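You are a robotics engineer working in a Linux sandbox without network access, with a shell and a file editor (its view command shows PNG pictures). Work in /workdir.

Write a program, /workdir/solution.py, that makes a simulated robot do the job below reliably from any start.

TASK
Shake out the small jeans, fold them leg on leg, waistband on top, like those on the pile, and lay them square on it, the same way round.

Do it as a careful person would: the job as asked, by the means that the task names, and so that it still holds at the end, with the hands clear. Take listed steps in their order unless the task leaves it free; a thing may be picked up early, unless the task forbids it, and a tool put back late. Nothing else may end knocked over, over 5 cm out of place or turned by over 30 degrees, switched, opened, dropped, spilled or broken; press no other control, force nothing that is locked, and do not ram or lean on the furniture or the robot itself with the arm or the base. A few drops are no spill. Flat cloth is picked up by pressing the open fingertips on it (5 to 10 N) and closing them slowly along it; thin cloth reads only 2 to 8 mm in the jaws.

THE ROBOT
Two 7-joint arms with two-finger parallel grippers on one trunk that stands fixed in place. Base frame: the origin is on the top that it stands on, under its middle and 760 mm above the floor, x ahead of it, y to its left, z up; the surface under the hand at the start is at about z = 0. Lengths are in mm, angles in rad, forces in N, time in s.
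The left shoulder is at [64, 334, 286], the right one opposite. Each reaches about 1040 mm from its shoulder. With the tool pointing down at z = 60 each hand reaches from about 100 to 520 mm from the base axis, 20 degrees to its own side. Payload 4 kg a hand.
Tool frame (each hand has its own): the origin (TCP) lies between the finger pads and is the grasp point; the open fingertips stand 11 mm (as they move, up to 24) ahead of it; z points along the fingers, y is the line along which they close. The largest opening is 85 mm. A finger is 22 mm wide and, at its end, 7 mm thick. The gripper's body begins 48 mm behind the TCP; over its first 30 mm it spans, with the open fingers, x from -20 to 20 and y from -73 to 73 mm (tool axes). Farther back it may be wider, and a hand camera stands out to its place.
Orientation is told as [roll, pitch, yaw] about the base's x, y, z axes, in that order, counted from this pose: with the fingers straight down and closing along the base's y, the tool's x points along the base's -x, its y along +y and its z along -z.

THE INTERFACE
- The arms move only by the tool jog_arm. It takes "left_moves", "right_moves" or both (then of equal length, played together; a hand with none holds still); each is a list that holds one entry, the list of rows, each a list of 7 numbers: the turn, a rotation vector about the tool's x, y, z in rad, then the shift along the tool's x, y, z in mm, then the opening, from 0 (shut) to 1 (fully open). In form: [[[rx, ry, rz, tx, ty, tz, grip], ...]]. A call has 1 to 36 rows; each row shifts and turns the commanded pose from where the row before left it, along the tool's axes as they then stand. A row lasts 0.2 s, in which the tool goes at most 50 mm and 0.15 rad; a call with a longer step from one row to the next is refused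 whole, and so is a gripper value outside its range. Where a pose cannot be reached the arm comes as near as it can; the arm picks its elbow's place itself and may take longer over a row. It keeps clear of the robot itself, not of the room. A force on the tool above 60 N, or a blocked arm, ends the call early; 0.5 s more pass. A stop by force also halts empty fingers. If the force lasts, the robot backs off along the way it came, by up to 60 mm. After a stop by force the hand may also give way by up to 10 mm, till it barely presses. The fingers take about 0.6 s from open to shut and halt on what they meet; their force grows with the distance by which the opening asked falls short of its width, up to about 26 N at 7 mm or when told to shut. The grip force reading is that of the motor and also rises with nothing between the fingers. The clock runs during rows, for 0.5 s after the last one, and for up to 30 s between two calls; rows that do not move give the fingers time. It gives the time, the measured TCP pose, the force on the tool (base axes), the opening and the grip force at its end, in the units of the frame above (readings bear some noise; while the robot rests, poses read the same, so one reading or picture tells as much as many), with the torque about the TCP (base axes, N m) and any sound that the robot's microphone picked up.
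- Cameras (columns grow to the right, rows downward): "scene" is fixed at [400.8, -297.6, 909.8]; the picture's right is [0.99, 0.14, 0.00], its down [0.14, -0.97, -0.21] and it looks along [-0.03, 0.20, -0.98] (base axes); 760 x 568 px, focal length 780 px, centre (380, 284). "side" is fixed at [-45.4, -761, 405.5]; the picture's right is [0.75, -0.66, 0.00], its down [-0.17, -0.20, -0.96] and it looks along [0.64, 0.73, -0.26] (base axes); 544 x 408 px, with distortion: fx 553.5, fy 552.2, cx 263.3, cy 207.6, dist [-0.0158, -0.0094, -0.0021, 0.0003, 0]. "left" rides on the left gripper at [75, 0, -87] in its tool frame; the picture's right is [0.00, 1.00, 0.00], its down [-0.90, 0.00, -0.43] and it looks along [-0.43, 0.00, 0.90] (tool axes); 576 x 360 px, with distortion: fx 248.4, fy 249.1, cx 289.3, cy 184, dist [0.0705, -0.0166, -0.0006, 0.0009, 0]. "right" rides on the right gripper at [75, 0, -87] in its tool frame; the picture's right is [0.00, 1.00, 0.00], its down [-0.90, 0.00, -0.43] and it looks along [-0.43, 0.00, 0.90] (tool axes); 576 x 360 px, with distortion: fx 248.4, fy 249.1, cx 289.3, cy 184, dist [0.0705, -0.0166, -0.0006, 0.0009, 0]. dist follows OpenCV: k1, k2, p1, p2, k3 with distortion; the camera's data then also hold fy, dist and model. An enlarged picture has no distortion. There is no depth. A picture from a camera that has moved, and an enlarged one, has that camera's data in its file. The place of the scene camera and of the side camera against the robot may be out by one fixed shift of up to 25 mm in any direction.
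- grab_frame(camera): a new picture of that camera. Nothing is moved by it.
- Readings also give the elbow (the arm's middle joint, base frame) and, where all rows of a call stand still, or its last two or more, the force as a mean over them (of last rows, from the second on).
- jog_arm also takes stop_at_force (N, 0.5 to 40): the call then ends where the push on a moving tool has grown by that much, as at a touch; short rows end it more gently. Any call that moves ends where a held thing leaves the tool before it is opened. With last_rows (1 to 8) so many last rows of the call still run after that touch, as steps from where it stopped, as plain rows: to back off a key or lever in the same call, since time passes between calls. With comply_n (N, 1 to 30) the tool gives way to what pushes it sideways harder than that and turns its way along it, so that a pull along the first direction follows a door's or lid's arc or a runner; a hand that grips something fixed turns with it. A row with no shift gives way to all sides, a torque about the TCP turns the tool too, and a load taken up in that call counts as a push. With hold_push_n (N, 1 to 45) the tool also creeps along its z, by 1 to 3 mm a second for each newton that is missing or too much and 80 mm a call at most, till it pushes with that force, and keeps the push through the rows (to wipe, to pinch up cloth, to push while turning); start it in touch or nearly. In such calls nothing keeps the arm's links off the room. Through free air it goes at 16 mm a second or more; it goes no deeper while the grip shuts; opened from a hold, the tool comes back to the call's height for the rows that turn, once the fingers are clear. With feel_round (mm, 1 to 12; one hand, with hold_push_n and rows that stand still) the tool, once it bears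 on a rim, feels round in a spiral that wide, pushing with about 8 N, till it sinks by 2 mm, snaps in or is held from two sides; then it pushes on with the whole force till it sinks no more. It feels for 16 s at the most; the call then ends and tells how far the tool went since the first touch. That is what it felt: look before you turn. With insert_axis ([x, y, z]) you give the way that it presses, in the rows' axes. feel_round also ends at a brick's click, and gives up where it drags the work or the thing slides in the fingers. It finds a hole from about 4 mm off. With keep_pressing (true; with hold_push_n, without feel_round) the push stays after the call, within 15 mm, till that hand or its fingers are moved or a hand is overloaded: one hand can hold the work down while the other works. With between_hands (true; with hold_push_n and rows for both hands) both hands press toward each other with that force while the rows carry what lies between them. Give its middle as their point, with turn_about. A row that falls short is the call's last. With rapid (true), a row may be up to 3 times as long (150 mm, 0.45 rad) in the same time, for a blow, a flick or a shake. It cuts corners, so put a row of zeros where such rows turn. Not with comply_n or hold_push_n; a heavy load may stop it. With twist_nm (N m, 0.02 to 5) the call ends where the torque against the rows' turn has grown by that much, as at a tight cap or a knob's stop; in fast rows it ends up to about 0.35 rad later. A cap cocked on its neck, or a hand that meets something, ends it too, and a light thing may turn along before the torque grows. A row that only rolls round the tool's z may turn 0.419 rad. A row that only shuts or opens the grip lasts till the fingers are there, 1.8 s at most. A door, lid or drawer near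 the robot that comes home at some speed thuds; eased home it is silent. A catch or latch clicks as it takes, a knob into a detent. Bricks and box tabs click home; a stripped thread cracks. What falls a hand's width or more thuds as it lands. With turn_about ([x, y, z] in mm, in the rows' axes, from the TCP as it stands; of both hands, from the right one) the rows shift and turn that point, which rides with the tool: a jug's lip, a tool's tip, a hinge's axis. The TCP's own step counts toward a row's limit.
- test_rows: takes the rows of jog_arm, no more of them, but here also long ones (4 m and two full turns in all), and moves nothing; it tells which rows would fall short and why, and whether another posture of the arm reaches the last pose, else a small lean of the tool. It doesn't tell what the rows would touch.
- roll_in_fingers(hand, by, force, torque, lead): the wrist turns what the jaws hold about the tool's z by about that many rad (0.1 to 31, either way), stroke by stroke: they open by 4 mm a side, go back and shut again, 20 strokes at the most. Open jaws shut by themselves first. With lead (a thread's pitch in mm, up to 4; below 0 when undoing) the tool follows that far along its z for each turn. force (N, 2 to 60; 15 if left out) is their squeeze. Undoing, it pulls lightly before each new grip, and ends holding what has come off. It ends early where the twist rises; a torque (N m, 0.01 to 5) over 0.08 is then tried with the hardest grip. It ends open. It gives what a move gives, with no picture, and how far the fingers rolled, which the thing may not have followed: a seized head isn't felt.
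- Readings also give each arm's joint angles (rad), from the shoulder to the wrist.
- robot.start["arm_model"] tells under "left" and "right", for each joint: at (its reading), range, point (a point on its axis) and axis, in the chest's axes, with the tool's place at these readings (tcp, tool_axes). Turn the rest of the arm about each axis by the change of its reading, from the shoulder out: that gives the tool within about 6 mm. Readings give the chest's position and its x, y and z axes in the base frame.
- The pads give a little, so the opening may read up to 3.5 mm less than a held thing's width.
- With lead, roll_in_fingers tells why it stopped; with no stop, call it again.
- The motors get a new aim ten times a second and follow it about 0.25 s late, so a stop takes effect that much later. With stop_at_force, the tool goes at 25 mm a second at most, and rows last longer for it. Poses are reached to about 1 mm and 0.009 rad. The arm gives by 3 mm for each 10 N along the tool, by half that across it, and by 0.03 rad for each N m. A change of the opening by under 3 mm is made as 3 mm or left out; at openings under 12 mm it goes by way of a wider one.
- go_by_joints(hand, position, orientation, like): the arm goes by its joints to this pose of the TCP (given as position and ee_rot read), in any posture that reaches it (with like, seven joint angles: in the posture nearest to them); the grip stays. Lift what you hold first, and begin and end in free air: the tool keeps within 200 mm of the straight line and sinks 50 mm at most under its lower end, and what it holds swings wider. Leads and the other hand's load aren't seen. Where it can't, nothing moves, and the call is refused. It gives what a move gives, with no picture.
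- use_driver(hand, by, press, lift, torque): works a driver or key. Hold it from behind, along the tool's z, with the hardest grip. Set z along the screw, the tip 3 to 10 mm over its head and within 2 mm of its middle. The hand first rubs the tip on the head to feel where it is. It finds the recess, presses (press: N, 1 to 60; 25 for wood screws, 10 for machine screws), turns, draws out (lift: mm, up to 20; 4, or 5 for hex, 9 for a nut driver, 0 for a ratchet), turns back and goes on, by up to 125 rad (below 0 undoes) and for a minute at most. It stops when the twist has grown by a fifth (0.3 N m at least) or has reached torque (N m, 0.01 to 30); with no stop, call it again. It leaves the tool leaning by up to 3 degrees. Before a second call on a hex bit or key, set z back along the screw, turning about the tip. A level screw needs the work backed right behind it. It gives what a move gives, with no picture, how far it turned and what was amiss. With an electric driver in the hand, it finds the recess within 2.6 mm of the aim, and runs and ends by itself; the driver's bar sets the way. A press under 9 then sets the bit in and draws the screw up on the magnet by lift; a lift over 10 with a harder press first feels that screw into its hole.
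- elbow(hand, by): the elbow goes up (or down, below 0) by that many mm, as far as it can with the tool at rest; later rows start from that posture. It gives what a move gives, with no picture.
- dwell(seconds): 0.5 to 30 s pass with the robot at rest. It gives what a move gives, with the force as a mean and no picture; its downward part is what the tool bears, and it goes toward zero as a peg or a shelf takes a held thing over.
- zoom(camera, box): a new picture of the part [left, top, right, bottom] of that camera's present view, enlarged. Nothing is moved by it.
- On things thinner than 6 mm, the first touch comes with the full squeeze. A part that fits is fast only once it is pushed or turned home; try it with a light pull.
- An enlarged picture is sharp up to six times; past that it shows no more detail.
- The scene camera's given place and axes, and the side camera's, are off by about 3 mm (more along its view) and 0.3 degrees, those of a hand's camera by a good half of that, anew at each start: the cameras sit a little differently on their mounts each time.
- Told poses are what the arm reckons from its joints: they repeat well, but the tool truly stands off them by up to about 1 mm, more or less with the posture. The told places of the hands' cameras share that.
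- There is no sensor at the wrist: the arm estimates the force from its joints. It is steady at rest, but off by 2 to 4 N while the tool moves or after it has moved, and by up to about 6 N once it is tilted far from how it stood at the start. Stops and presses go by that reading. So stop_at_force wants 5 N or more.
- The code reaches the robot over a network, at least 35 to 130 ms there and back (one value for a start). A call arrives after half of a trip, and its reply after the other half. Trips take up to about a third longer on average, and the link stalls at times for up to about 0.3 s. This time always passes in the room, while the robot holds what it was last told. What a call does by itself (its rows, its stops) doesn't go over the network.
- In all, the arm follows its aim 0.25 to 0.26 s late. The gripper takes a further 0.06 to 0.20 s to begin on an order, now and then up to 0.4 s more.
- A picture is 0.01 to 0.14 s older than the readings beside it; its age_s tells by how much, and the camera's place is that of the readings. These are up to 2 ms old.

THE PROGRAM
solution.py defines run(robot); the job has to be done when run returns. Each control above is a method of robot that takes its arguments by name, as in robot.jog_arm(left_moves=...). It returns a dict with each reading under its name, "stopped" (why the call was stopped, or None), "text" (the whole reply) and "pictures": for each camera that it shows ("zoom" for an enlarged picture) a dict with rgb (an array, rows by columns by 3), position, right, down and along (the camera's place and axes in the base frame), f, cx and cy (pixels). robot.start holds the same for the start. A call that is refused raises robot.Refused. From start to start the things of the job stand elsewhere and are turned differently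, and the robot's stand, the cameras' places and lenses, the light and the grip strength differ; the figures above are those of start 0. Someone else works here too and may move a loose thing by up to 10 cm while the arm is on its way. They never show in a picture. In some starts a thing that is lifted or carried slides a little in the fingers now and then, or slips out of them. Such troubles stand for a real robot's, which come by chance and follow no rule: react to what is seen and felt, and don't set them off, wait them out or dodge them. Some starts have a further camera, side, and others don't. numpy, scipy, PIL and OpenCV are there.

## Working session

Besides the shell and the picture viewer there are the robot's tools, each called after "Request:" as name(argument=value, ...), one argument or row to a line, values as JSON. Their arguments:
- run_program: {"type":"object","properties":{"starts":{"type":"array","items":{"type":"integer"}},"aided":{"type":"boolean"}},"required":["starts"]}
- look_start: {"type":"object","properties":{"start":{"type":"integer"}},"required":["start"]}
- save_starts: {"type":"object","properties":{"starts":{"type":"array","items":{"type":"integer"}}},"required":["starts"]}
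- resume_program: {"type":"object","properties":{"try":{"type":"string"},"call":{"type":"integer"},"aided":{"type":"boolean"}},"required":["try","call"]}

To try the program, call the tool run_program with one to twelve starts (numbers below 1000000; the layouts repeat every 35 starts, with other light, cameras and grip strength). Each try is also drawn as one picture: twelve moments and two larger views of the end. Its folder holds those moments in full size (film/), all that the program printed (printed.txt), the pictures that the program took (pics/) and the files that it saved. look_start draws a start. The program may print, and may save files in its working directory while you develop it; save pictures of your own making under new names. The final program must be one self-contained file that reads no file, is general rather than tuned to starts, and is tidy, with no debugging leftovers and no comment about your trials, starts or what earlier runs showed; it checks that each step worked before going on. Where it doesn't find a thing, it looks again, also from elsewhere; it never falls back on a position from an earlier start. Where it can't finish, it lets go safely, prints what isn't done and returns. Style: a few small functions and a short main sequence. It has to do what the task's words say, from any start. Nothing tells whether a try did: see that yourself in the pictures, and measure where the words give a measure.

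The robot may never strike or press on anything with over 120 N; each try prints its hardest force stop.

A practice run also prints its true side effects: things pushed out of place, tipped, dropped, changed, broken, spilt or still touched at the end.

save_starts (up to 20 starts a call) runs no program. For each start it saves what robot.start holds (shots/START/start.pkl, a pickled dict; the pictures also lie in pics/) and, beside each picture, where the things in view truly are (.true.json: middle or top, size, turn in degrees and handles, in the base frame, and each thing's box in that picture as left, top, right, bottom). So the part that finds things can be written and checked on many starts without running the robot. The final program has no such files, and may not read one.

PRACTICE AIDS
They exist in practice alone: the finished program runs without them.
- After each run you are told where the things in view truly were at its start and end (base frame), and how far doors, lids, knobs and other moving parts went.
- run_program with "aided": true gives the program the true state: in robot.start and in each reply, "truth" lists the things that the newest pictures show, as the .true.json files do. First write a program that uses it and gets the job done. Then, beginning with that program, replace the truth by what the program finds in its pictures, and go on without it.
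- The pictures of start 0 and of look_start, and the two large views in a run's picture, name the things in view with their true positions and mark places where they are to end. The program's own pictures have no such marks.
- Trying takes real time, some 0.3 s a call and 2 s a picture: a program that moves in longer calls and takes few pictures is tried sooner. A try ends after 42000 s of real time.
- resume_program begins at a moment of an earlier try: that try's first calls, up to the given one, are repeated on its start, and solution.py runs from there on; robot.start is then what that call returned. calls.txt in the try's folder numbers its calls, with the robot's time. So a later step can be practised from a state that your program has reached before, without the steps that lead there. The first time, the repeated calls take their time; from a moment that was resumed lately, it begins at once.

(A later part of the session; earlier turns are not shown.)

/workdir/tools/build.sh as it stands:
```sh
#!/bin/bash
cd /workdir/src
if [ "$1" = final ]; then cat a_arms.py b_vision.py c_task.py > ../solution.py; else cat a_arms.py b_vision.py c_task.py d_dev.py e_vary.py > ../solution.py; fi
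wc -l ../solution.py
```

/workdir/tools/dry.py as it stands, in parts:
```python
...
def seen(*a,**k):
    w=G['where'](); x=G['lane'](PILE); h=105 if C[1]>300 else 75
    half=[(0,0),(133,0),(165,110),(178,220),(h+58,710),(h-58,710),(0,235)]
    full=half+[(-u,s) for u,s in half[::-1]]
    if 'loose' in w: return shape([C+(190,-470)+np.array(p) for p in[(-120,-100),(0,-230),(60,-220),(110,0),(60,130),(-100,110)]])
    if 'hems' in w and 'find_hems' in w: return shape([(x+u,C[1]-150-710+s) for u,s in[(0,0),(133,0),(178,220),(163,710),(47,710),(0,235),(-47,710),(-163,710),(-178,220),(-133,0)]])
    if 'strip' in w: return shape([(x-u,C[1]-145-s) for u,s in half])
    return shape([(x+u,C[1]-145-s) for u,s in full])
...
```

```bash
cd /workdir; sed -i 's/least = {30: 240.*/least = {30: 245, 100: 298, 160: 312, 380: 255, 460: 235, 540: 220, 620: 190}/' src/c_task.py
sed -i 's/(133,0),(165,110),(178,220),(h+58,710)/(133,0),(163,100),(175,160),(178,230),(h+58,710)/' tools/dry.py
tools/build.sh; python3 tools/dry.py 3 v | sed -n '/flat/,$p' | grep -vE 'swing|touch' | cut -c1-200; for n in 0 1 2 4 5 6 7 8 12 13 20 21 23 25 30 32 34; do python3 tools/dry.py $n | grep -v '^   flat\|^   strip' | cut -c1-200; done
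```

```text
939 ../solution.py
   flat 708.0 [276.2,306.0,317.8,290.4,271.6,251.6,232.0] 90.0
   flat 708.0 [276.2,306.0,317.8,290.4,271.6,251.6,232.0] 90.0
   = find_fold {'left':(([544.,233.]),([256.,233.])),'right':(([563.25,-415.01]),([236.83,-412.01]))}
#75 [134.2/2] fold_legs.pinch s0 l:[520,233,8] w7 L[0,0] Y-90 r:[539,-415,8] w7 L[0,0] Y-91 
#76 [135.0/2] fold_legs.move s0 l:[520,233,46] w7 L[0,0] Y-90 r:[539,-415,46] w7 L[0,0] Y-91 
#77 [137.7/3] fold_legs.move s0 l:[278,233,17] w7 L[-8,4] Y-90 r:[259,-412,17] w7 L[-10,4] Y-91 
#80 [138.5/3] fold_legs.stroke_out s0 l:[278,233,17] w14.0 L[-8,4] Y-90 r:[259,-412,17] w14.0 L[-10,4] Y-91 
#81 [139.8/3] fold_legs.stroke_out.move s0 l:[237,233,19] w40.0 L[-11,5] Y-90 r:[218,-412,20] w40.0 L[-15,6] Y-91 
#82 [141.0/3] fold_legs.stroke_out.lift_clear.move s0 l:[235,234,120] w85.0 L[-11,5] Y-90 r:[215,-410,121] w85.0 L[-15,6] Y-91 
   strip 178.7 [[-79.0,-97.2,-110.9,-113.4,-111.4,-111.4,-109.4,-107.4,-105.4,-103.4,-101.3],[65.3,65.3,65.3,65.3,61.1,55.1,49.0,43.0,37.0,30.9,24.9]]
   = find_strip Strip(waist=([335.02,270.14]),hem=([293.65,-440.53]),slant=(0.05),bulge=(-24.03))
#92 [156.8/3] lift_strip.pinch s0 l:[332,199,18] w7 L[-9,1] Y-3 r:[301,-370,21] w7 L[-33,2] Y-3 
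#93 [158.5/3] lift_strip.move s0 l:[322,50,212] w7 L[-9,1] Y-3 r:[306,-220,216] w7 L[-33,2] Y-3 
#96 [162.7/3] stack.move s0 l:[408,404,341] w7 L[-3,5] Y-93 r:[172,418,307] w7 L[-20,40] Y-93 
   sway {'left': (-2.46),'right': (5.03)} {'left': ([0.00,0.15]),'right': ([0.03,0.57])}
#97 [164.2/3] stack s0 l:[408,407,341] w7 L[-3,5] Y-93 r:[172,413,307] w7 L[-20,40] Y-93 
#101 [166.0/3] stack.move s1 l:[472,403,229] w7 L[-3,5] Y-93 r:[172,413,205] w7 L[-25,38] Y-93 
#102 [167.7/3] stack.move s0 l:[472,403,229] w7 L[-3,5] Y-93 r:[261,427,80] w7 L[-25,38] Y-93 
#105 [168.5/3] stack.stroke_out s0 l:[472,403,229] w7 L[-3,5] Y-93 r:[261,427,80] w14.0 L[-25,38] Y-93 
#106 [170.0/3] stack.stroke_out.move s0 l:[472,403,229] w7 L[-3,5] Y-93 r:[322,428,90] w40.0 L[-25,40] Y-93 
#107 [171.2/3] stack.stroke_out.lift_clear.move s2 l:[472,403,229] w7 L[-3,5] Y-93 r:[319,435,194] w85.0 L[-20,48] Y-93 
#108 [173.3/3] stack.move s1 l:[472,403,229] w7 L[-3,5] Y-93 r:[279,124,450] w85.0 L[-1,22] Y0 
#110 [176.3/3] stack.move s0 l:[227,394,92] w7 L[-13,3] Y-93 r:[279,124,450] w85.0 L[-1,22] Y0 
#114 [177.0/3] stack.stroke_out s0 l:[227,394,92] w14.0 L[-13,3] Y-93 r:[279,124,450] w85.0 L[-1,22] Y0 
#115 [178.8/3] stack.stroke_out.move s1 l:[151,394,96] w45.0 L[-27,-3] Y-93 r:[279,124,450] w85.0 L[-1,22] Y0 
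#116 [179.9/3] stack.stroke_out.lift_clear.move s0 l:[147,394,199] w85.0 L[-27,-3] Y-93 r:[279,124,450] w85.0 L[-1,22] Y0 
>>> The jeans lie on the pile and stick out by 0 mm.
[] 183 3
   elbow left wall gap 391.0 at 36.0
   elbow right wall gap 287.0 at 48.0 wardrobe 191.0 at 31.0
==== 0 [325. 164.]
#30 [52.1/1] open_waist.shake_and_lay.move s29 l:[530,104,745] w7 L[48,-26] Y0 r:[270,104,745] w7 L[12,54] Y0 
   sway {'left': (-0.34),'right': (11.48)} {'left': ([ 3.18e-16,-1.00e-09]),'right': ([ 3.18e-16,-1.00e-09])}
>>> The jeans lie on the pile and stick out by 0 mm.
[] 193 5
   elbow left wall gap 341.0 at 36.0
   elbow right wall gap 297.0 at 113.0 wardrobe 304.0 at 36.0
==== 1 [475. 414.]
   sway {'left': (-2.43),'right': (0.58)} {'left': ([0.00,0.15]),'right': ([0.03,0.67])}
>>> The jeans lie on the pile and stick out by 0 mm.
[] 183 4
   elbow left wall gap 191.0 at 36.0
   elbow right wall gap 86.0 at 48.0 wardrobe 122.0 at 121.0
==== 2 [425. 464.]
   sway {'left': (-2.44),'right': (4.20)} {'left': ([0.00,0.15]),'right': ([0.03 ,0.67])}
>>> The jeans lie on the pile and stick out by 0 mm.
[] 182 4
   elbow left wall gap 241.0 at 36.0
   elbow right wall gap 138.0 at 48.0 wardrobe 105.0 at 98.0
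==== 4 [275. 364.]
   sway {'left': (-1.66),'right': (9.02)} {'left': ([0.00,0.10]),'right': ([0.02,0.41])}
>>> The jeans lie on the pile and stick out by 0 mm.
[] 183 5
   elbow left wall gap 391.0 at 36.0
   elbow right wall gap 285.0 at 48.0 wardrobe 221.0 at 62.0
==== 5 [375. 364.]
   sway {'left': (-1.64),'right': (1.40)} {'left': ([0.00,0.10]),'right': ([0.03,0.57])}
>>> The jeans lie on the pile and stick out by 0 mm.
[] 183 3
   elbow left wall gap 291.0 at 36.0
   elbow right wall gap 183.0 at 48.0 wardrobe 137.0 at 62.0
==== 6 [487.  98.]
#30 [53.7/1] open_waist.shake_and_lay.move s28 l:[530,38,745] w7 L[46,-32] Y-0 r:[270,38,745] w7 L[36,36] Y0 
#32 [63.0/2] open_waist.shake_and_lay.move s23 l:[530,-460,12] w7 L[22,-35] Y0 r:[270,-460,12] w7 L[-4,9] Y0 
   sway {'left': (-0.63),'right': (26.79)} {'left': ([-7.31e-10,-6.81e-10]),'right': ([0.03,0.03])}
>>> The jeans lie on the pile and stick out by 64 mm.
[(171.1, 'right', 20, 11, [1.6, 0.1, 0.7, 2.0, -0.0, 0.4, -3.0])] 197 6
   elbow left wall gap 173.0 at 36.0
   elbow right wall gap -93.0 at 49.0 wardrobe 275.0 at 151.0
==== 7 [425. 164.]
#30 [52.1/1] open_waist.shake_and_lay.move s29 l:[530,104,745] w7 L[48,-26] Y0 r:[270,104,745] w7 L[12,54] Y0 
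   sway {'left': (-0.35),'right': (2.97)} {'left': ([ 3.18e-16,-1.00e-09]),'right': ([0.00,0.10])}
>>> The jeans lie on the pile and stick out by 0 mm.
[] 193 5
   elbow left wall gap 241.0 at 36.0
   elbow right wall gap 124.0 at 49.0 wardrobe 267.0 at 149.0
==== 8 [325. 464.]
   sway {'left': (-2.46),'right': (3.71)} {'left': ([0.00,0.15]),'right': ([0.03 ,0.67])}
>>> The jeans lie on the pile and stick out by 0 mm.
[] 183 6
   elbow left wall gap 341.0 at 36.0
   elbow right wall gap 238.0 at 48.0 wardrobe 123.0 at 31.0
==== 12 [425.  64.]
#30 [53.7/2] open_waist.shake_and_lay.move s40 l:[530,4,745] w7 L[48,-32] Y0 r:[270,4,745] w7 L[39,34] Y0 
#32 [63.0/3] open_waist.shake_and_lay.move s37 l:[530,-460,12] w7 L[23,-35] Y0 r:[270,-460,12] w7 L[-3,10] Y0 
   sway {'left': (-2.27),'right': (1.36)} {'left': ([ 3.18e-16,-1.00e-09]),'right': ([ 3.18e-16,-1.00e-09])}
>>> The jeans lie on the pile and stick out by 0 mm.
[] 195 5
   elbow left wall gap 235.0 at 36.0
   elbow right wall gap -36.0 at 49.0 wardrobe 315.0 at 151.0
==== 13 [325. 414.]
   sway {'left': (-2.46),'right': (2.48)} {'left': ([0.00,0.15]),'right': ([0.03,0.62])}
>>> The jeans lie on the pile and stick out by 0 mm.
[] 183 3
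   elbow left wall gap 341.0 at 36.0
   elbow right wall gap 236.0 at 48.0 wardrobe 172.0 at 113.0
==== 20 [325. 364.]
   sway {'left': (-1.63),'right': (6.25)} {'left': ([0.00,0.10]),'right': ([0.02,0.47])}
>>> The jeans lie on the pile and stick out by 0 mm.
[] 183 4
   elbow left wall gap 341.0 at 36.0
   elbow right wall gap 235.0 at 48.0 wardrobe 178.0 at 62.0
==== 21 [275. 314.]
#30 [51.7/1] open_waist.shake_and_lay.move s14 l:[530,254,745] w7 L[51,-9] Y0 r:[270,254,745] w7 L[20,58] Y0 
   sway {'left': (-0.80),'right': (10.60)} {'left': ([0.00,0.05 ]),'right': ([0.01,0.31])}
>>> The jeans lie on the pile and stick out by 0 mm.
[] 183 6
   elbow left wall gap 391.0 at 36.0
   elbow right wall gap 288.0 at 48.0 wardrobe 255.0 at 62.0
==== 23 [225. 164.]
#30 [53.1/1] open_waist.shake_and_lay.move s36 l:[480,104,745] w7 L[45,-24] Y0 r:[220,104,745] w7 L[25,45] Y0 
#32 [62.6/2] open_waist.shake_and_lay.move s22 l:[480,-460,12] w7 L[18,-31] Y0 r:[220,-460,12] w7 L[-8,10] Y0 
   sway {'left': (-0.17),'right': (14.20)} {'left': ([ 4.06e-16,-1.00e-09]),'right': ([ 4.06e-16,-1.00e-09])}
>>> The jeans lie on the pile and stick out by 0 mm.
[] 194 6
   elbow left wall gap 441.0 at 36.0
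   elbow right wall gap 183.0 at 49.0 wardrobe 374.0 at 150.0
==== 25 [475. 214.]
#30 [51.7/1] open_waist.shake_and_lay.move s22 l:[530,154,745] w7 L[48,-22] Y0 r:[270,154,745] w7 L[20,51] Y0 
   sway {'left': (-0.55),'right': (-4.46)} {'left': ([ 3.24e-16,-1.00e-09]),'right': ([0.00,0.31])}
>>> The jeans lie on the pile and stick out by 0 mm.
[] 192 6
   elbow left wall gap 191.0 at 36.0
   elbow right wall gap 74.0 at 49.0 wardrobe 205.0 at 119.0
==== 30 [475. 114.]
#30 [53.3/1] open_waist.shake_and_lay.move s28 l:[530,54,745] w7 L[47,-31] Y0 r:[270,54,745] w7 L[33,38] Y-0 
#32 [62.6/2] open_waist.shake_and_lay.move s18 l:[530,-460,12] w7 L[22,-35] Y0 r:[270,-460,12] w7 L[-5,9] Y0 
   sway {'left': (-1.46),'right': (-0.93)} {'left': ([ 3.24e-16,-1.00e-09]),'right': ([0.00,0.10])}
>>> The jeans lie on the pile and stick out by 0 mm.
[] 194 6
   elbow left wall gap 185.0 at 36.0
   elbow right wall gap -56.0 at 49.0 wardrobe 270.0 at 150.0
==== 32 [425. 364.]
   sway {'left': (-1.64),'right': (-1.01)} {'left': ([0.00,0.10]),'right': ([0.03,0.62])}
>>> The jeans lie on the pile and stick out by 0 mm.
[] 183 5
   elbow left wall gap 241.0 at 36.0
   elbow right wall gap 131.0 at 48.0 wardrobe 105.0 at 62.0
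==== 34 [375. 414.]
   sway {'left': (-2.39),'right': (0.18)} {'left': ([0.00,0.15]),'right': ([0.03,0.67])}
>>> The jeans lie on the pile and stick out by 0 mm.
[] 183 6
   elbow left wall gap 291.0 at 36.0
   elbow right wall gap 187.0 at 48.0 wardrobe 159.0 at 98.0
```

```bash
cd /workdir; ls; wc -l src/* tools/*.py tools/*.sh; cat src/c_task.py
```

```text
pics
runs
shots
solution.py
src
start0
tools
var
viz
   331 src/a_arms.py
   151 src/b_vision.py
   378 src/c_task.py
    74 src/d_dev.py
     5 src/e_vary.py
   356 tools/core.py
   356 tools/core9.py
    31 tools/dev.py
    35 tools/dry.py
    29 tools/dry1.py
    66 tools/ex.py
    30 tools/kin.py
    29 tools/lib.py
   130 tools/mo.py
    35 tools/mock.py
     9 tools/ov.py
     8 tools/runmock.py
    16 tools/sheet.py
   103 tools/steps.py
    77 tools/steps8.py
    17 tools/tagged.py
    27 tools/tg.py
     4 tools/build.sh
  2297 total
# ---------------------------------------------------------------- handling cloth

PUSH = 7
LEFT_REACH = -460  # the least y at which the left hand can lay cloth down
LAY_LENGTH = 735
ATTEMPTS = 5
HEM_SPREAD = 105
HEM_GRIP = (50, 35, False)
WAIST_EDGE = 60
FOLD_HEIGHT = 18
DEEP_GRIP = (64, 42)
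LAST = (45, 40, 60)

# The jeans folded leg on leg: the middles of both ends, the angle of the line between these against
# the centre fold, and how far the middle of the whole width lies left of the waist's middle.
Strip = namedtuple('Strip', 'waist hem slant bulge')


def touch(arms, spots, gap, wishes=None, z=4):
    """Presses open fingertips on the cloth. spots: hand -> (place, line of closing)."""
    poses = pinch_poses(spots, wishes or {})
    arms.move(480, True, **{h: [p._replace(at=raised(p.at, z + 100), gap=gap)] for h, p in poses.items()})
    arms.move(240, True, **{h: [Pose(raised(p.at, z + 2 + 11 * np.sin(norm(p.lean))))] for h, p in poses.items()})
    arms.rest(4, spots, hold_push_n=PUSH)


def pinch(arms, edges, gap, inset, one_sided=False, wishes=None, z=4):
    """Pinches cloth by its edges (hand -> point, way into the cloth). One-sided, the inner finger keeps its place."""
    touch(arms, {h: (at + inset * way, way) for h, (at, way) in edges.items()}, gap, wishes, z)
    gaps = np.r_[np.linspace(gap, 0, int(np.ceil(gap / 7)) + 1)[1:], 0, 0]
    shifts = one_sided * (gap - np.maximum(gaps, 6)) / 2
    arms.play({h: [arms.pose(h)._replace(at=arms.pose(h).at + shift * raised(way), gap=g) for g, shift in zip(gaps, shifts)]
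               for h, (_, way) in edges.items()}, hold_push_n=PUSH)


def lift_clear(arms, hands):
    arms.move(300, **{h: [arms.shifted(h, 50 * UP), arms.shifted(h, 110 * UP)._replace(gap=FULL)] for h in hands})


def release(arms, hands):
    arms.play({h: [arms.pose(h)._replace(gap=50)] for h in hands})
    lift_clear(arms, hands)


def stroke_out(arms, ways, gap, length):
    """Lets go of edges that curl up into the jaws: the finger behind stays put, then strokes them out along the ways."""
    arms.play({h: [arms.pose(h)._replace(gap=14)] for h in ways})
    keys = {}
    for hand, way in ways.items():
        line = arms.turn(hand).apply((0, 1, 0))
        aside = raised((gap / 2 - 7) * abs(line[:2] @ way) * way, (gap / 2 + 7) * abs(line[2]))
        keys[hand] = [arms.shifted(hand, aside)._replace(gap=gap), arms.shifted(hand, aside + raised(length * way))]
    arms.move(70, **keys)
    lift_clear(arms, ways)


def take(arms, find, *grip, **how):
    """Pinches the edges that find() gives and lifts them a little; looks and pinches again after a miss."""
    for _ in range(3):
        edges = find()
        pinch(arms, edges, *grip, **how)
        if all(map(arms.holds, edges)):
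            try:
                return arms.move(240, **{h: [arms.shifted(h, 40 * UP)] for h in edges})
            except Trouble as trouble:
                print('Pinching again:', trouble)
        release(arms, edges)
    raise Trouble('the fingers do not catch the cloth')


def park(arms):
    for hand in HANDS:
        with suppress(arms.robot.Refused):
            arms.swing(hand, look_pose(hand, np.array([450, 330 * SIDE[hand]])))


def put_down(arms, pile):
    """Lays whatever hangs from the hands on the free part of the table, lets go and takes the hands away."""
    hanging = [h for h in HANDS if arms.holds(h) and arms.pose(h).at[2] > 100]
    y = max(pile.centre[1] - 620, -420)
    keys = {h: [look_pose(h, np.array([450, y + 450 * SIDE[h]]))] for h in HANDS if not arms.holds(h)}
    for hand in hanging:
        x = 420 + 120 * SIDE[hand] * (len(hanging) - 1)
        keys[hand] = [Pose((x, y + 150, np.clip(arms.pose(hand).at[2], 300, 750)), 0., UPRIGHT), Pose((x, y, 50))]
    with suppress(Trouble, arms.robot.Refused):
        if hanging:
            arms.move(240, **keys)
    with suppress(Trouble, arms.robot.Refused):
        arms.play({h: [arms.pose(h)._replace(gap=FULL)] * 2 for h in HANDS})
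        low = {h: [arms.shifted(h, 130 * UP)] for h in HANDS if arms.pose(h).at[2] < 200}
        if low:
            arms.move(240, **low)
    park(arms)


# ---------------------------------------------------------------- looking

def above(pile):
    """The spot from which the left hand sees the pile best."""
    return np.maximum(pile.centre + 50 * X, (340, -np.inf))


def find_pile(arms, spots):
    """Looks for the pile from the given spots in turn, then closely from above it."""
    for spot in spots:
        picture, = arms.look(left=np.array(spot))
        pile = pile_in(picture)
        if pile:
            picture, = arms.look(360, left=above(pile))
            pile = pile_in(picture)
        if pile:
            turned = stitching(picture, pile, 1) > 2 * max(stitching(picture, pile, -1), .04)
            return pile._replace(along=-pile.along) if turned else pile
    raise Trouble('the pile is not in sight')


def follow_pile(arms, pile):
    """The pile as it stands now."""
    seen = pile_in(arms.look(360, left=above(pile))[0]) or pile
    return seen._replace(along=seen.along * np.sign(seen.along @ pile.along))


def lane(pile):
    """The x of the line beside the pile along which the jeans are laid out."""
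    return min(pile.centre[0] + 125, 400)


def scan(arms, pile, z=6, x=None):
    """The jeans as both hands see them along the lane, or along another x."""
    x, y = (x or lane(pile)) + 35, pile.centre[1]
    return jeans_in(arms.look(left=np.array([x, y - 250]), right=np.array([x, y - 740])), pile, z)


def find_loose_end(arms, pile):
    tip, way = loose_end(scan(arms, pile, 15, max(scan(arms, pile)[:, 0].mean(), 350)))
    arms.look(left=np.array([450, max(tip[1], 0) + 330]))
    return {'right': (tip + 25 * way, left_of(unit(outward('right', tip))))}


def find_tail(arms, pile, spot):
    end, way = leg_end(jeans_in(arms.look(left=spot), pile), Y)
    check(end[1] > arms.pose('right').at[1] + 120, 'no leg trails on the table')
    return {'left': (end, -way)}


def find_waist(arms, pile):
    normal, near, far = waist_edge(scan(arms, pile), Y)
    check(205 < distance(near, far) < 285, 'the waistband does not lie open')
    inward = 38 * toward(near, far)
    return {'right': (near + inward, -normal), 'left': (far - inward, -normal)}


def find_hems(arms, pile):
    points = scan(arms, pile)
    depth = points[:, 1].max() - points[:, 1]
    band = points[(depth > 150) & (depth < 230), 0]
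    check(len(band) and np.ptp(band) > 170, 'the legs do not lie side by side')
    side = np.sign(points[:, 0] - (band.min() + band.max()) / 2)
    ends = {h: leg_end(points[(side == SIDE[h]) & (depth < 300)], Y) for h in HANDS}
    check(abs(ends['left'][0] - ends['right'][0])[1] < 120, 'the legs do not lie side by side')
    return {h: (end, -way) for h, (end, way) in ends.items()}


def lies_flat(points):
    """Whether a patch has the length and, all along, the width of jeans that lie open, waist toward the pile."""
    normal, near, far = waist_edge(points, Y)
    depth = ((near + far) / 2 - points) @ normal
    least = {30: 245, 100: 298, 160: 312, 380: 255, 460: 235, 540: 220, 620: 190}
    widths = np.array([(np.abs(depth - station) < 10).sum() * CELL ** 2 / 20 for station in least])
    log('   flat', depth.max(), widths, np.degrees(heading(normal)))
    return 665 < depth.max() < 760 and widths[0] < 295 and all(widths > list(least.values()))


def find_fold(arms, pile):
    """For each hand, a point on the outer seam of the far leg and its match on the near leg."""
    points = scan(arms, pile)
    check(lies_flat(points), 'the jeans do not lie flat')
    normal, near, far = waist_edge(points, Y)
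    middle, across = (near + far) / 2, left_of(-normal)
    goal, start = middle - WAIST_EDGE * normal + spans(points, middle, -normal, [WAIST_EDGE]).T * across
    near_hem, far_hem = (points[np.argmax(points @ (side * across - normal))] for side in (-1, 1))
    hem = far_hem + 25 * toward(far_hem, start)
    return {'left': (start, goal), 'right': (hem, goal + (distance(start, hem) - 3) * toward(goal, near_hem))}


def find_strip(arms, pile):
    points = scan(arms, pile, 10)
    waist, hem = (leg_end(points, way)[0] for way in (Y, -Y))
    check(665 < distance(waist, hem) < 770, 'the legs do not lie on each other')
    stations = np.arange(40, distance(waist, hem) - 40, 20)
    edges = spans(points, waist, toward(waist, hem), stations)
    slant = np.polyfit(stations[:9], edges[:9, 1], 1)[0]
    edges -= slant * stations[:, None]
    log('   strip', np.ptp(edges), edges[::3].T)
    check(np.ptp(edges) < 215, 'the legs do not lie on each other')
    return Strip(waist, hem, slant, (edges.min() + edges.max()) / 2)


# ---------------------------------------------------------------- the steps

def shake_and_lay(arms, pile, half, start=None):
    """Lifts the jeans with the hands side by side, shakes them and lays them along the lane, away from the pile."""
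    def along_lane(hand, y, z, lean):
        yaw = np.pi * np.round(arms.pose(hand).yaw / np.pi)
        return Pose(np.array([lane(pile) + half * SIDE[hand], y, z]), yaw, lean * Y * (hand == 'right'))

    check(all(map(arms.holds, HANDS)), 'the jeans slipped from a hand')
    beside = pile.centre[1] - 60
    start = start or beside
    end = max(start - LAY_LENGTH, LEFT_REACH)
    arms.move(350, **{h: [arms.shifted(h, 100 * UP * (arms.pose(h).at[2] < 200)), along_lane(h, beside, 745, 1.1),
                          along_lane(h, start, 745, 1.1)] for h in HANDS})
    arms.play({h: [arms.pose(h)._replace(at=arms.pose(h).at - (0, y, 0)) for y in (90, 90, 0, 0) * 3 + (0,) * 7]
               for h in HANDS}, rapid=True)
    path = [(start - 60, 670, .9), (start - 175, 605, .6), (end + 60, 62 + LAY_LENGTH - start + end, .1), (end, 12, 0)]
    arms.move(220, **{h: [along_lane(h, *place) for place in path] for h in HANDS})


def open_waist(arms, pile):
    """Trails the jeans from one end, takes the leg that hung lowest as well, and lays them out by these two."""
    take(arms, lambda: find_loose_end(arms, pile), 60, 0, z=8)
    y = min(-420, pile.centre[1] - 560)
    spot = np.array([480, y + 300])
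    for height in (1065, 765):
        top = np.array([410, y + 480, height])
        way = outward('right', top)
        arms.move(400, right=[arms.shifted('right', 160 * UP * (height > 1000)), Pose(top, way, 1.9 * unit(way))],
                  left=[Pose(), look_pose('left', np.array([450, 400]))])
        arms.rest(3, ['right'])
        arms.move(200, right=[Pose(top - (0, 130, 50)), Pose(top - (0, 480, 210), 0., 1.42 * unit(-.7))],
                  left=[Pose(), look_pose('left', spot)])
        with suppress(Trouble):
            take(arms, lambda: find_tail(arms, pile, spot), 50, 35)
        if arms.holds('left') or not arms.holds('right'):
            break
    shake_and_lay(arms, pile, 130)
    release(arms, HANDS)


def lay_by_hems(arms, pile):
    """Lays the jeans out with the waistband beside the pile. One hand draws them on where two cannot reach."""
    take(arms, lambda: find_hems(arms, pile), *HEM_GRIP)
    start = max(pile.centre[1] - 60, LEFT_REACH + LAY_LENGTH)
    short = start - pile.centre[1] + 60
    shake_and_lay(arms, pile, 75 if short > 30 else HEM_SPREAD, start)
    stroke_out(arms, {h: -Y for h in HANDS}, 40, 45 - 20 * HEM_GRIP[2])
    if short > 30:
        arms.look(left=np.array([lane(pile) + 35, pile.centre[1] - 150]))
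        touch(arms, {'right': (np.array([lane(pile), LEFT_REACH + 10]), X)}, FULL)
        now = arms.pose('right')
        steps = np.linspace(0, short, int(short / 20) + 2)[1:]
        arms.play({'right': [now._replace(at=now.at - (0, y, 0)) for y in steps]}, hold_push_n=10)
        lift_clear(arms, ['right'])


def shake_out(arms, pile):
    """Shakes the jeans by the waistband, which untwists the legs, then by the hems, until they lie flat."""
    for _ in range(3):
        take(arms, lambda: find_waist(arms, pile), 50, 35)
        shake_and_lay(arms, pile, distance(*(arms.pose(h).at for h in HANDS)) / 2 - 2)
        release(arms, HANDS)
        lay_by_hems(arms, pile)
        if lies_flat(scan(arms, pile)):
            return
        print('Shaking again: the jeans do not lie flat')
        cap(arms)
    raise Trouble('the jeans do not come to lie flat')


def fold_legs(arms, pile):
    """Turns the far leg over onto the near one."""
    ends = {}

    def edges():
        ends.update(find_fold(arms, pile))
        return {h: (start, toward(start, goal)) for h, (start, goal) in ends.items()}

    take(arms, edges, 44, 5, True)
    keys = {}
    for hand, (start, goal) in ends.items():
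        way, start = toward(start, goal), arms.pose(hand).at[:2]
        reach = distance(start, goal) / 2
        keys[hand] = [Pose(raised(start + .7 * reach * way, .8 * reach - 10)),
                      Pose(raised(goal - (22 + .7 * reach) * way, .8 * reach + 5), None, UPRIGHT),
                      Pose(raised(goal - 22 * way, FOLD_HEIGHT))]
    arms.move(160, **keys)
    stroke_out(arms, {h: toward(*ends[h]) for h in HANDS}, 40, 28)


def lift_strip(arms, pile):
    """Takes the folded jeans by both ends, through all layers."""
    gap, inset = DEEP_GRIP
    lean = -np.clip((distance(pile.centre, SHOULDER['right'][:2]) - 580) / 330, 0, .7) * X
    for _ in range(3):
        strip = find_strip(arms, pile)
        way = toward(strip.waist, strip.hem)
        pinch(arms, {'left': (strip.waist, way), 'right': (strip.hem, -way)}, gap, inset, True, {'right': lean}, 8)
        pinched = {h: arms.pose(h) for h in HANDS}
        if all(map(arms.holds, HANDS)):
            arms.move(240, **{h: [arms.shifted(h, raised(SIDE[h] * 150 * way, 200))] for h in HANDS})
            left_behind = [denim_at(arms.picture(h), end + SIDE[h] * 50 * way) for h, end in zip(HANDS, strip)]
            if not any(left_behind) and arms.now['left_grip_width'] > 5:
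                return strip, inset + gap / 2, pinched
            arms.move(200, **{h: [pose._replace(at=pose.at + 15 * UP)] for h, pose in pinched.items()})
        print('Pinching again: the fingers have not caught all layers')
        stroke_out(arms, {h: -SIDE[h] * way for h in HANDS}, 45, 45)
        gap, inset = gap + 8, inset + 4
    raise Trouble('the fingers do not catch both legs')


def stack(arms, pile, strip, held, pinched):
    """Lowers the middle of the strip onto the pile, then folds the hems in and the waistband over them."""
    def on_pile(x, y, z):
        return raised(pile.centre + x * pile.along + y * left_of(pile.along), PILE_TOP + z)

    def hanging(hand, reach, drop=0):
        """Where a hand holds its half of the strip over the pile, reach away from the strip's middle."""
        return on_pile(12 + SIDE[hand] * reach, side(368 - SIDE[hand] * reach) - sway[hand], height[hand] - drop)

    def side(station):
        return strip.bulge + strip.slant * station

    length, way = distance(strip.waist, strip.hem), toward(strip.hem, strip.waist)
    slack = {'left': 368 - held, 'right': length - 378 - held}
    reach = {h: 48 * np.arcsinh(slack[h] / 48) for h in HANDS}
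    height = {h: np.hypot(slack[h], 48) - 48 for h in HANDS}
    turn = wrap(heading(pile.along) - heading(way) - strip.slant)
    lean = {h: norm(pinched[h].lean) * unit(heading(pinched[h].lean) + turn) for h in HANDS}
    middle, sway = sum(arms.pose(h).at[:2] for h in HANDS) / 2, dict.fromkeys(HANDS, 0)
    arms.move(240, **{h: [Pose(raised(middle + SIDE[h] * reach[h] * way, height[h] + 115)),
                          Pose(raised((middle + pile.centre) / 2 + SIDE[h] * reach[h] * unit(heading(way) + turn / 2),
                                      height[h] + 115), pinched[h].yaw + turn / 2),
                          Pose(hanging(h, reach[h], -37), pinched[h].yaw + turn, lean[h])] for h in HANDS})
    sway = {h: 40 * (arms.pose(h).lean - lean[h]) @ left_of(pile.along) for h in HANDS}
    log('   sway', sway, lean)
    arms.play({h: [arms.pose(h)._replace(at=hanging(h, reach[h], -37))] * 5 for h in HANDS})
    extra(arms, 'U', 'side', 'left', 'right')
    arms.move(120, left=[Pose(hanging('left', reach['left'])), Pose(hanging('left', 185, 75))],
              right=[Pose(hanging('right', reach['right'])), Pose(hanging('right', reach['right'], 65))])
    arms.move(140, right=[Pose(on_pile(length - 652 - held, side(length - held), 26))])
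    stroke_out(arms, {'right': pile.along}, 40, 50)
    arms.move(400, right=[look_pose('right', pile.centre + 60 * X - 290 * Y)])
    extra(arms, 'hems', 'right')
    gap, z, stroke = LAST
    arms.move(140, left=[Pose(on_pile(100, side(held), height['left'] - 50)), Pose(on_pile(held - 122, side(held), z))])
    extra(arms, 'held', 'right')
    stroke_out(arms, {'left': -pile.along}, gap, stroke)


def overhang(arms, pile):
    """How far anything sticks out over the edges that the pile had."""
    picture, = arms.look(360, left=above(pile))
    found = patches([picture], PILE_TOP + 5)
    check(found, 'the pile is not in sight')
    points = min(found, key=lambda patch: distance(patch.mean(0), pile.centre)) - pile.centre
    return (np.abs(points @ np.array([pile.along, left_of(pile.along)]).T) - pile.half).max()


def attempt(arms, pile):
    open_waist(arms, pile)
    shake_out(arms, pile)
    fold_legs(arms, pile)
    pile = follow_pile(arms, pile)
    stack(arms, pile, *lift_strip(arms, pile))
    print('The jeans lie on the pile and stick out by %.0f mm.' % overhang(arms, pile))


def run(robot):
    arms = Arms(robot)
    park(arms)
    pile = find_pile(arms, [(450, 330), (500, 80), (450, 550)])
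    for _ in range(ATTEMPTS):
        try:
            return attempt(arms, pile)
        except (Trouble, robot.Refused) as trouble:
            print('Starting again:', trouble)
            put_down(arms, pile)
    print('Not done: the jeans are not folded and stacked.')
```

```bash
cd /workdir; cat src/a_arms.py
```

```text
"""Shakes out a pair of jeans, folds them leg on leg and stacks them on the pile."""
import re
from collections import namedtuple
from contextlib import suppress

import cv2
import numpy as np
from scipy.optimize import minimize
from scipy.spatial.transform import Rotation

HANDS = ('left', 'right')
SIDE = {'left': 1, 'right': -1}
SHOULDER = {h: np.array([60., 330 * SIDE[h], 286]) for h in HANDS}
UPPER_ARM, FOREARM, TOOL = 421., 314., 330.
ELBOW_ROOM = {'left': 185, 'right': 70}  # how far an elbow may swing out behind its shoulder
POSTS = np.array([[0, 0, 45, 2000], [60, 330, 52, 330], [60, -330, 52, 330]])  # x, y, radius, height
RADII = np.array([25, 38, 38, 48, 30, 50, 48, 45, 45, 50, 50])  # balls along an arm, from the fingers on
DOWN = np.diag([-1., 1, -1])
UP = np.array([0, 0, 1.])
X, Y = np.eye(2)
UPRIGHT = np.zeros(2)
FULL = 85.
LEANS = np.array([(x, y) for x in np.arange(-10, 11) for y in np.arange(-10, 11) if np.hypot(x, y) < 10.5]) * .2

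# A pose of a hand. at: the point between the fingertips; yaw: heading of its camera side; lean: level
# vector toward which the fingers are tipped, by its length in rad; gap: opening. None is "as before".
Pose = namedtuple('Pose', 'at yaw lean gap', defaults=(None,) * 4)


class Trouble(Exception):
    """A step did not work."""


def check(condition, trouble):
    if not condition:
        raise Trouble(trouble)


# ---------------------------------------------------------------- geometry

def unit(angle):
    return np.stack([np.cos(angle), np.sin(angle)], -1)


def heading(v):
    return np.arctan2(v[..., 1], v[..., 0])


def wrap(angle):
    return (angle + np.pi) % (2 * np.pi) - np.pi


def norm(v):
    return np.linalg.norm(v, axis=-1, keepdims=True) + 1e-9


def distance(a, b):
    return np.linalg.norm(a - b, axis=-1)


def toward(a, b):
    return (b - a) / norm(b - a)


def dot(a, b):
    return (a * b).sum(-1, keepdims=True)


def left_of(v):
    return np.stack([-v[..., 1], v[..., 0]], -1)


def raised(xy, z=0.):
    xy = np.asarray(xy, float)
    return np.concatenate([xy, np.broadcast_to(z, xy[..., :1].shape)], -1)


def tool_axes(yaw, lean):
    """The tool's x and z axes."""
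    tilt = norm(lean)
    way, ahead = raised(lean / tilt), raised(unit(yaw))
    x = ahead + dot(ahead, way) * ((np.cos(tilt) - 1) * way + np.sin(tilt) * UP)
    return x, np.sin(tilt) * way - np.cos(tilt) * UP


def rotation(yaw, lean):
    x, z = tool_axes(yaw, lean)
    return Rotation.from_matrix(np.stack([x, np.cross(z, x), z], -1))


def outward(hand, at):
    return heading(at[..., :2] - SHOULDER[hand][:2])


# ---------------------------------------------------------------- arm model

def tip_reach(gap):
    """How far the fingertips stand ahead of the TCP."""
    return 11 + 57 * (np.sqrt(1 - (gap / 114 - .1045) ** 2) - .7675)


def tcp(pose):
    return pose.at - tip_reach(pose.gap) * tool_axes(pose.yaw, pose.lean)[1]


def posture(hand, at, yaw, lean):
    """Balls that stand for the arm, and the summed squares of how far (mm) it is past its limits."""
    x, z = tool_axes(yaw, lean)
    y = np.cross(z, x)
    wrist = at - TOOL * z
    far = norm(wrist - SHOULDER[hand])
    way = (wrist - SHOULDER[hand]) / far
    side = np.cross(UP, way)
    off_axis = norm(side) * far
    side = side / norm(side)
    along = np.clip((far ** 2 + UPPER_ARM ** 2 - FOREARM ** 2) / (2 * far), -UPPER_ARM, UPPER_ARM)
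    elbow = SHOULDER[hand] + along * way + np.sqrt(UPPER_ARM ** 2 - along ** 2) * np.cross(way, side)
    fore = (wrist - elbow) / norm(wrist - elbow)
    hinge = np.cross(fore, z)
    bend = np.arctan2(norm(hinge), dot(fore, z))
    roll = np.arctan2(norm(np.cross(side, hinge)), dot(side, hinge))
    spin = np.arctan2(norm(np.cross(y, hinge)), -dot(y, hinge))
    balls = np.stack([at - 30 * z, at - 85 * z + 35 * y, at - 85 * z - 35 * y, at - 170 * z, at - 108 * z + 75 * x,
                      at - 230 * z + 20 * x, wrist, wrist - 105 * fore, wrist - 210 * fore, elbow,
                      (elbow + SHOULDER[hand]) / 2], -2)
    aside = distance(balls[..., :8, None, :2], POSTS[:, :2])
    above = np.maximum(balls[..., :8, None, 2] - POSTS[:, 3], 0)
    into_posts = RADII[:8, None] + POSTS[:, 2] + 28 - np.hypot(aside, above)
    behind = dot(elbow - SHOULDER[hand], np.cross(UP, side))
    excess = np.concatenate([
        far - 700, 275 - far, 130 - off_axis, -wrist[..., :1], behind - ELBOW_ROOM[hand], 300 * (bend - 1.85),
        300 * (.4 - bend), 300 * (roll - 2.1), 300 * (spin - 2.5), RADII[1:] + 8 - balls[..., 1:, 2],
        into_posts.max(-1)], -1)
    return balls, (np.maximum(excess, 0) ** 2).sum(-1)


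def crowding(one, other):
    """The same measure for two arms that come too near each other."""
    gaps = distance(one[..., :, None, :], other[..., None, :, :]) - RADII[:, None] - RADII
    return (np.maximum(25 - gaps, 0) ** 2).sum((-1, -2))


def cheapest_chain(costs, first):
    """One of LEANS for each row of costs, so that costs and changes of lean are least in all."""
    change = 1500 * ((LEANS[:, None] - LEANS) ** 2).sum(-1)
    totals = [1500 * ((LEANS - first) ** 2).sum(-1) + costs[0]]
    for cost in costs[1:]:
        totals.append((totals[-1] + change).min(1) + cost)
    chain = [totals[-1].argmin()]
    for total in totals[-2::-1]:
        chain.append((total + change[chain[-1]]).argmin())
    return LEANS[chain[::-1]]


def settle_leans(at, yaw, wish, first, exact):
    """Leans along both hands' paths: smooth, near those wished, reachable and clear of each other."""
    probes = np.concatenate([np.zeros((1, 4)), 1e-5 * np.eye(4)]).reshape(5, 2, 1, 2)
    weight = np.full(wish.shape, 120.)
    weight[exact, -1] = 2e4

    def strain(lean):
        arms = [posture(h, at[i], yaw[i], lean[..., i, :, :]) for i, h in enumerate(HANDS)]
        return arms[0][1] + arms[1][1] + crowding(arms[0][0], arms[1][0])

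    def cost(flat):
        lean = flat.reshape(wish.shape)
        bad = strain(lean + probes)
        steps = np.diff(lean, axis=1, prepend=first[:, None])
        slope = (bad[1:] - bad[0]).reshape(2, 2, -1).transpose(0, 2, 1) / 1e-5
        slope += 2 * weight * (lean - wish) - 2 * 1500 * np.diff(steps, axis=1, append=0)
        return bad[0].sum() + (weight * (lean - wish) ** 2).sum() + 1500 * (steps ** 2).sum(), slope.ravel()

    def refined(guess):
        fit = minimize(cost, guess.ravel(), jac=True, method='L-BFGS-B', options={'maxiter': 70, 'ftol': 1e-5})
        lean = fit.x.reshape(wish.shape)
        lean[exact, -1] = wish[exact, -1]
        return lean, np.sqrt(strain(lean).max())

    best = refined(wish + (first - wish[:, 0])[:, None] * np.linspace(1, 0, wish.shape[1] + 1)[1:, None])
    if best[1] < 12:
        return best
    guess = best[0].copy()
    for i in (0, 1, 0):
        other = posture(HANDS[1 - i], at[1 - i], yaw[1 - i], guess[1 - i])[0]
        balls, bad = posture(HANDS[i], at[i][:, None], yaw[i][:, None] + 0 * LEANS[:, 0], LEANS)
        off = (weight[i][:, None] * (LEANS - wish[i][:, None]) ** 2).sum(-1)
        guess[i] = cheapest_chain(bad + crowding(balls, other[:, None]) + off, first[i])
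    return min(best, refined(guess), key=lambda found: found[1])


def pinch_poses(spots, wishes):
    """Easiest poses with both fingertips on the table. spots: hand -> (place, line of closing)."""
    tilt, side = (grid.reshape(-1, 1) for grid in np.meshgrid(np.radians(np.arange(-48., 61, 3)), (1, -1)))
    poses, balls, cost = {}, [], 0
    for hand, (xy, across) in spots.items():
        ahead = side * left_of(across)
        twist, lean = wrap(heading(ahead) - outward(hand, xy)), tilt * ahead
        yaw = outward(hand, xy) + twist
        arm, bad = posture(hand, np.array([[raised(xy, 5)], [raised(xy, 105)]]), yaw, lean)
        cost = np.add.outer(cost, bad.sum(0) + 60 * distance(lean, wishes.get(hand, UPRIGHT)) ** 2 + 20 * twist ** 2)
        poses[hand] = [Pose(xy, *pair) for pair in zip(yaw, lean)]
        balls.append(arm[0])
    if len(spots) == 2:
        cost = cost + 2 * crowding(balls[0][:, None], balls[1])
    return {hand: poses[hand][n] for hand, n in zip(spots, np.unravel_index(cost.argmin(), cost.shape))}


def eased(hand, pose):
    """The pose with the least change of lean that brings it within easy reach."""
    leans = pose.lean + LEANS / 2
    cost = posture(hand, pose.at, np.full(len(leans), pose.yaw), leans)[1] + 400 * distance(leans, pose.lean) ** 2
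    return pose._replace(lean=leans[cost.argmin()])


def look_pose(hand, xy, z=450):
    """A pose whose camera looks down on xy."""
    return eased(hand, Pose(raised(xy - 56 * X, z), 0., .18 * X, FULL))


# ---------------------------------------------------------------- motion

class Arms:
    """Moves the hands and keeps the latest readings."""

    def __init__(self, robot):
        self.robot, self.now = robot, robot.start
        self.gap = {h: FULL for h in HANDS}

    def turn(self, hand):
        return Rotation.from_matrix(Rotation.from_euler('xyz', self.now[hand + '_ee_rot']).as_matrix() @ DOWN)

    def pose(self, hand):
        x, _, z = self.turn(hand).as_matrix().T
        at = self.now[hand + '_position'] + tip_reach(self.gap[hand]) * z
        lean = z[:2] / norm(z[:2]) * np.arccos(np.clip(-z[2], -1, 1))
        yaw = heading(Rotation.from_rotvec(raised(left_of(lean))).apply(x))
        return Pose(at, outward(hand, at) + wrap(yaw - outward(hand, at)), lean, self.gap[hand])

    def shifted(self, hand, by):
        return Pose(self.pose(hand).at + by)

    def holds(self, hand):
        return self.gap[hand] == 0 and self.now[hand + '_grip_width'] > 1

    def picture(self, hand):
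        return self.robot.grab_frame(camera=hand)['pictures'][hand]

    def rows(self, hand, path):
        at, turn, rows = self.now[hand + '_position'], self.turn(hand), []
        for pose in path:
            then = rotation(pose.yaw, pose.lean)
            rows.append([*(turn.inv() * then).as_rotvec().tolist(), *turn.inv().apply(tcp(pose) - at).tolist(),
                         float(pose.gap / FULL)])
            at, turn = tcp(pose), then
        return [rows]

    def play(self, paths, **options):
        """Runs paths (hand: list of poses, one a row). Goes on where only a fold has slipped from a grip."""
        holding = [h for h in HANDS if self.holds(h)]
        for _ in range(8):
            self.now = self.robot.jog_arm(**{h + '_moves': self.rows(h, paths[h][:36]) for h in paths}, **options)
            stop = self.now['stopped']
            slip = re.search(r'row (\d+).*left the tool', stop or '')
            done = max(int(slip[1]) - 2, 0) if slip else 36
            self.gap.update({h: paths[h][:max(done, 1)][-1].gap for h in paths})
            check(slip or not stop, stop)
            check(all(self.holds(h) or self.gap[h] for h in holding), 'the jeans slipped from a hand')
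            if not slip and 'hold_push_n' not in options:
                short = max(distance(self.pose(h).at, paths[h][:36][-1].at) for h in paths)
                check(short < 35, 'a hand did not get to its place')
            paths = {h: path[done:] for h, path in paths.items()}
            if not any(paths.values()):
                return
        raise Trouble('the jeans keep slipping')

    def rest(self, rows, hands=HANDS, **options):
        self.play({h: [self.pose(h)] * rows for h in hands}, **options)

    def plan(self, exact, keys):
        """Close-set poses of both hands through their key poses, as rows of seven numbers."""
        lines = [[np.hstack(self.pose(h))] for h in HANDS]
        for n in range(max(map(len, keys.values()))):
            for hand, line in zip(HANDS, lines):
                key = (keys.get(hand, [])[n:] or [Pose()])[0]
                line.append(np.hstack([old if new is None else new for old, new in zip(np.split(line[-1], [3, 4, 6]), key)]))
        lines = np.array(lines)
        steps = np.diff(lines, axis=1)
        counts = np.ceil(np.maximum(norm(steps[..., :3]) / 60, norm(steps[..., 3:6]) / .25).max(0)[:, 0]).astype(int)
        fine = np.concatenate([lines[:, n, None] + steps[:, n, None] * np.arange(1, c + 1)[:, None] / c
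                               for n, c in enumerate(counts)], 1)
        exact = np.array([exact or h not in keys for h in HANDS])
        fine[..., 4:6], self.strain = settle_leans(fine[..., :3], fine[..., 3], fine[..., 4:6], lines[:, 0, 4:6], exact)
        check(self.strain < 50, 'there is no clear way for the arms')
        return np.concatenate([lines[:, :1], fine], 1)

    def move(self, speed=220, exact=False, **keys):
        """Moves the hands through their key poses at up to speed mm/s; exact keeps the last lean as given."""
        fine = self.plan(exact, keys)
        steps = np.diff(fine, axis=1)
        turns = np.array([(r[:-1].inv() * r[1:]).magnitude() for r in (rotation(f[:, 3], f[:, 4:6]) for f in fine)])
        shifts = norm(steps[..., :3])[..., 0] + 24 * turns
        rows = np.max([shifts / (speed / 5), turns / max(.13, speed / 1750), np.abs(steps[..., 6]) / 25], (0, 1))
        clock = np.r_[0, np.cumsum(rows + 1e-6)]
        ticks = np.linspace(0, clock[-1], int(np.ceil(clock[-1])) + 1)[1:]
        paths = {}
        for hand, line in zip(HANDS, fine):
            if hand in keys or np.abs(line - line[0]).max() > .06:
                table = np.stack([np.interp(ticks, clock, column) for column in line.T], 1)
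                paths[hand] = [Pose(r[:3], r[3], r[4:6], r[6]) for r in table]
        self.play(paths, rapid=True)

    def swing(self, hand, pose):
        """Goes to a pose by the joints, into the posture that the arm model expects."""
        pose = pose._replace(gap=self.gap[hand])
        way = outward(hand, posture(hand, *pose[:3])[0][6])
        euler = Rotation.from_matrix(rotation(pose.yaw, pose.lean).as_matrix() @ DOWN).as_euler('xyz')
        like = SIDE[hand] * np.array([-way, 0, 0, 0, 0, 0, way - pose.yaw]) + [0, 0, 0, 1.6, 0, 1.2, 0]
        self.now = self.robot.go_by_joints(hand=hand, position=tcp(pose).tolist(), orientation=euler.tolist(),
                                           like=like.tolist())

    def look(self, z=450, **spots):
        """Pictures taken from above the given spots."""
        for hand, xy in spots.items():
            pose = look_pose(hand, xy, z)
            try:
                if distance(self.pose(hand).at, pose.at) > 10:
                    self.swing(hand, pose)
            except self.robot.Refused:
                self.move(400, True, **{h: [look_pose(h, spots[h], z)] for h in spots})
        return [self.picture(h) for h in spots]
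```

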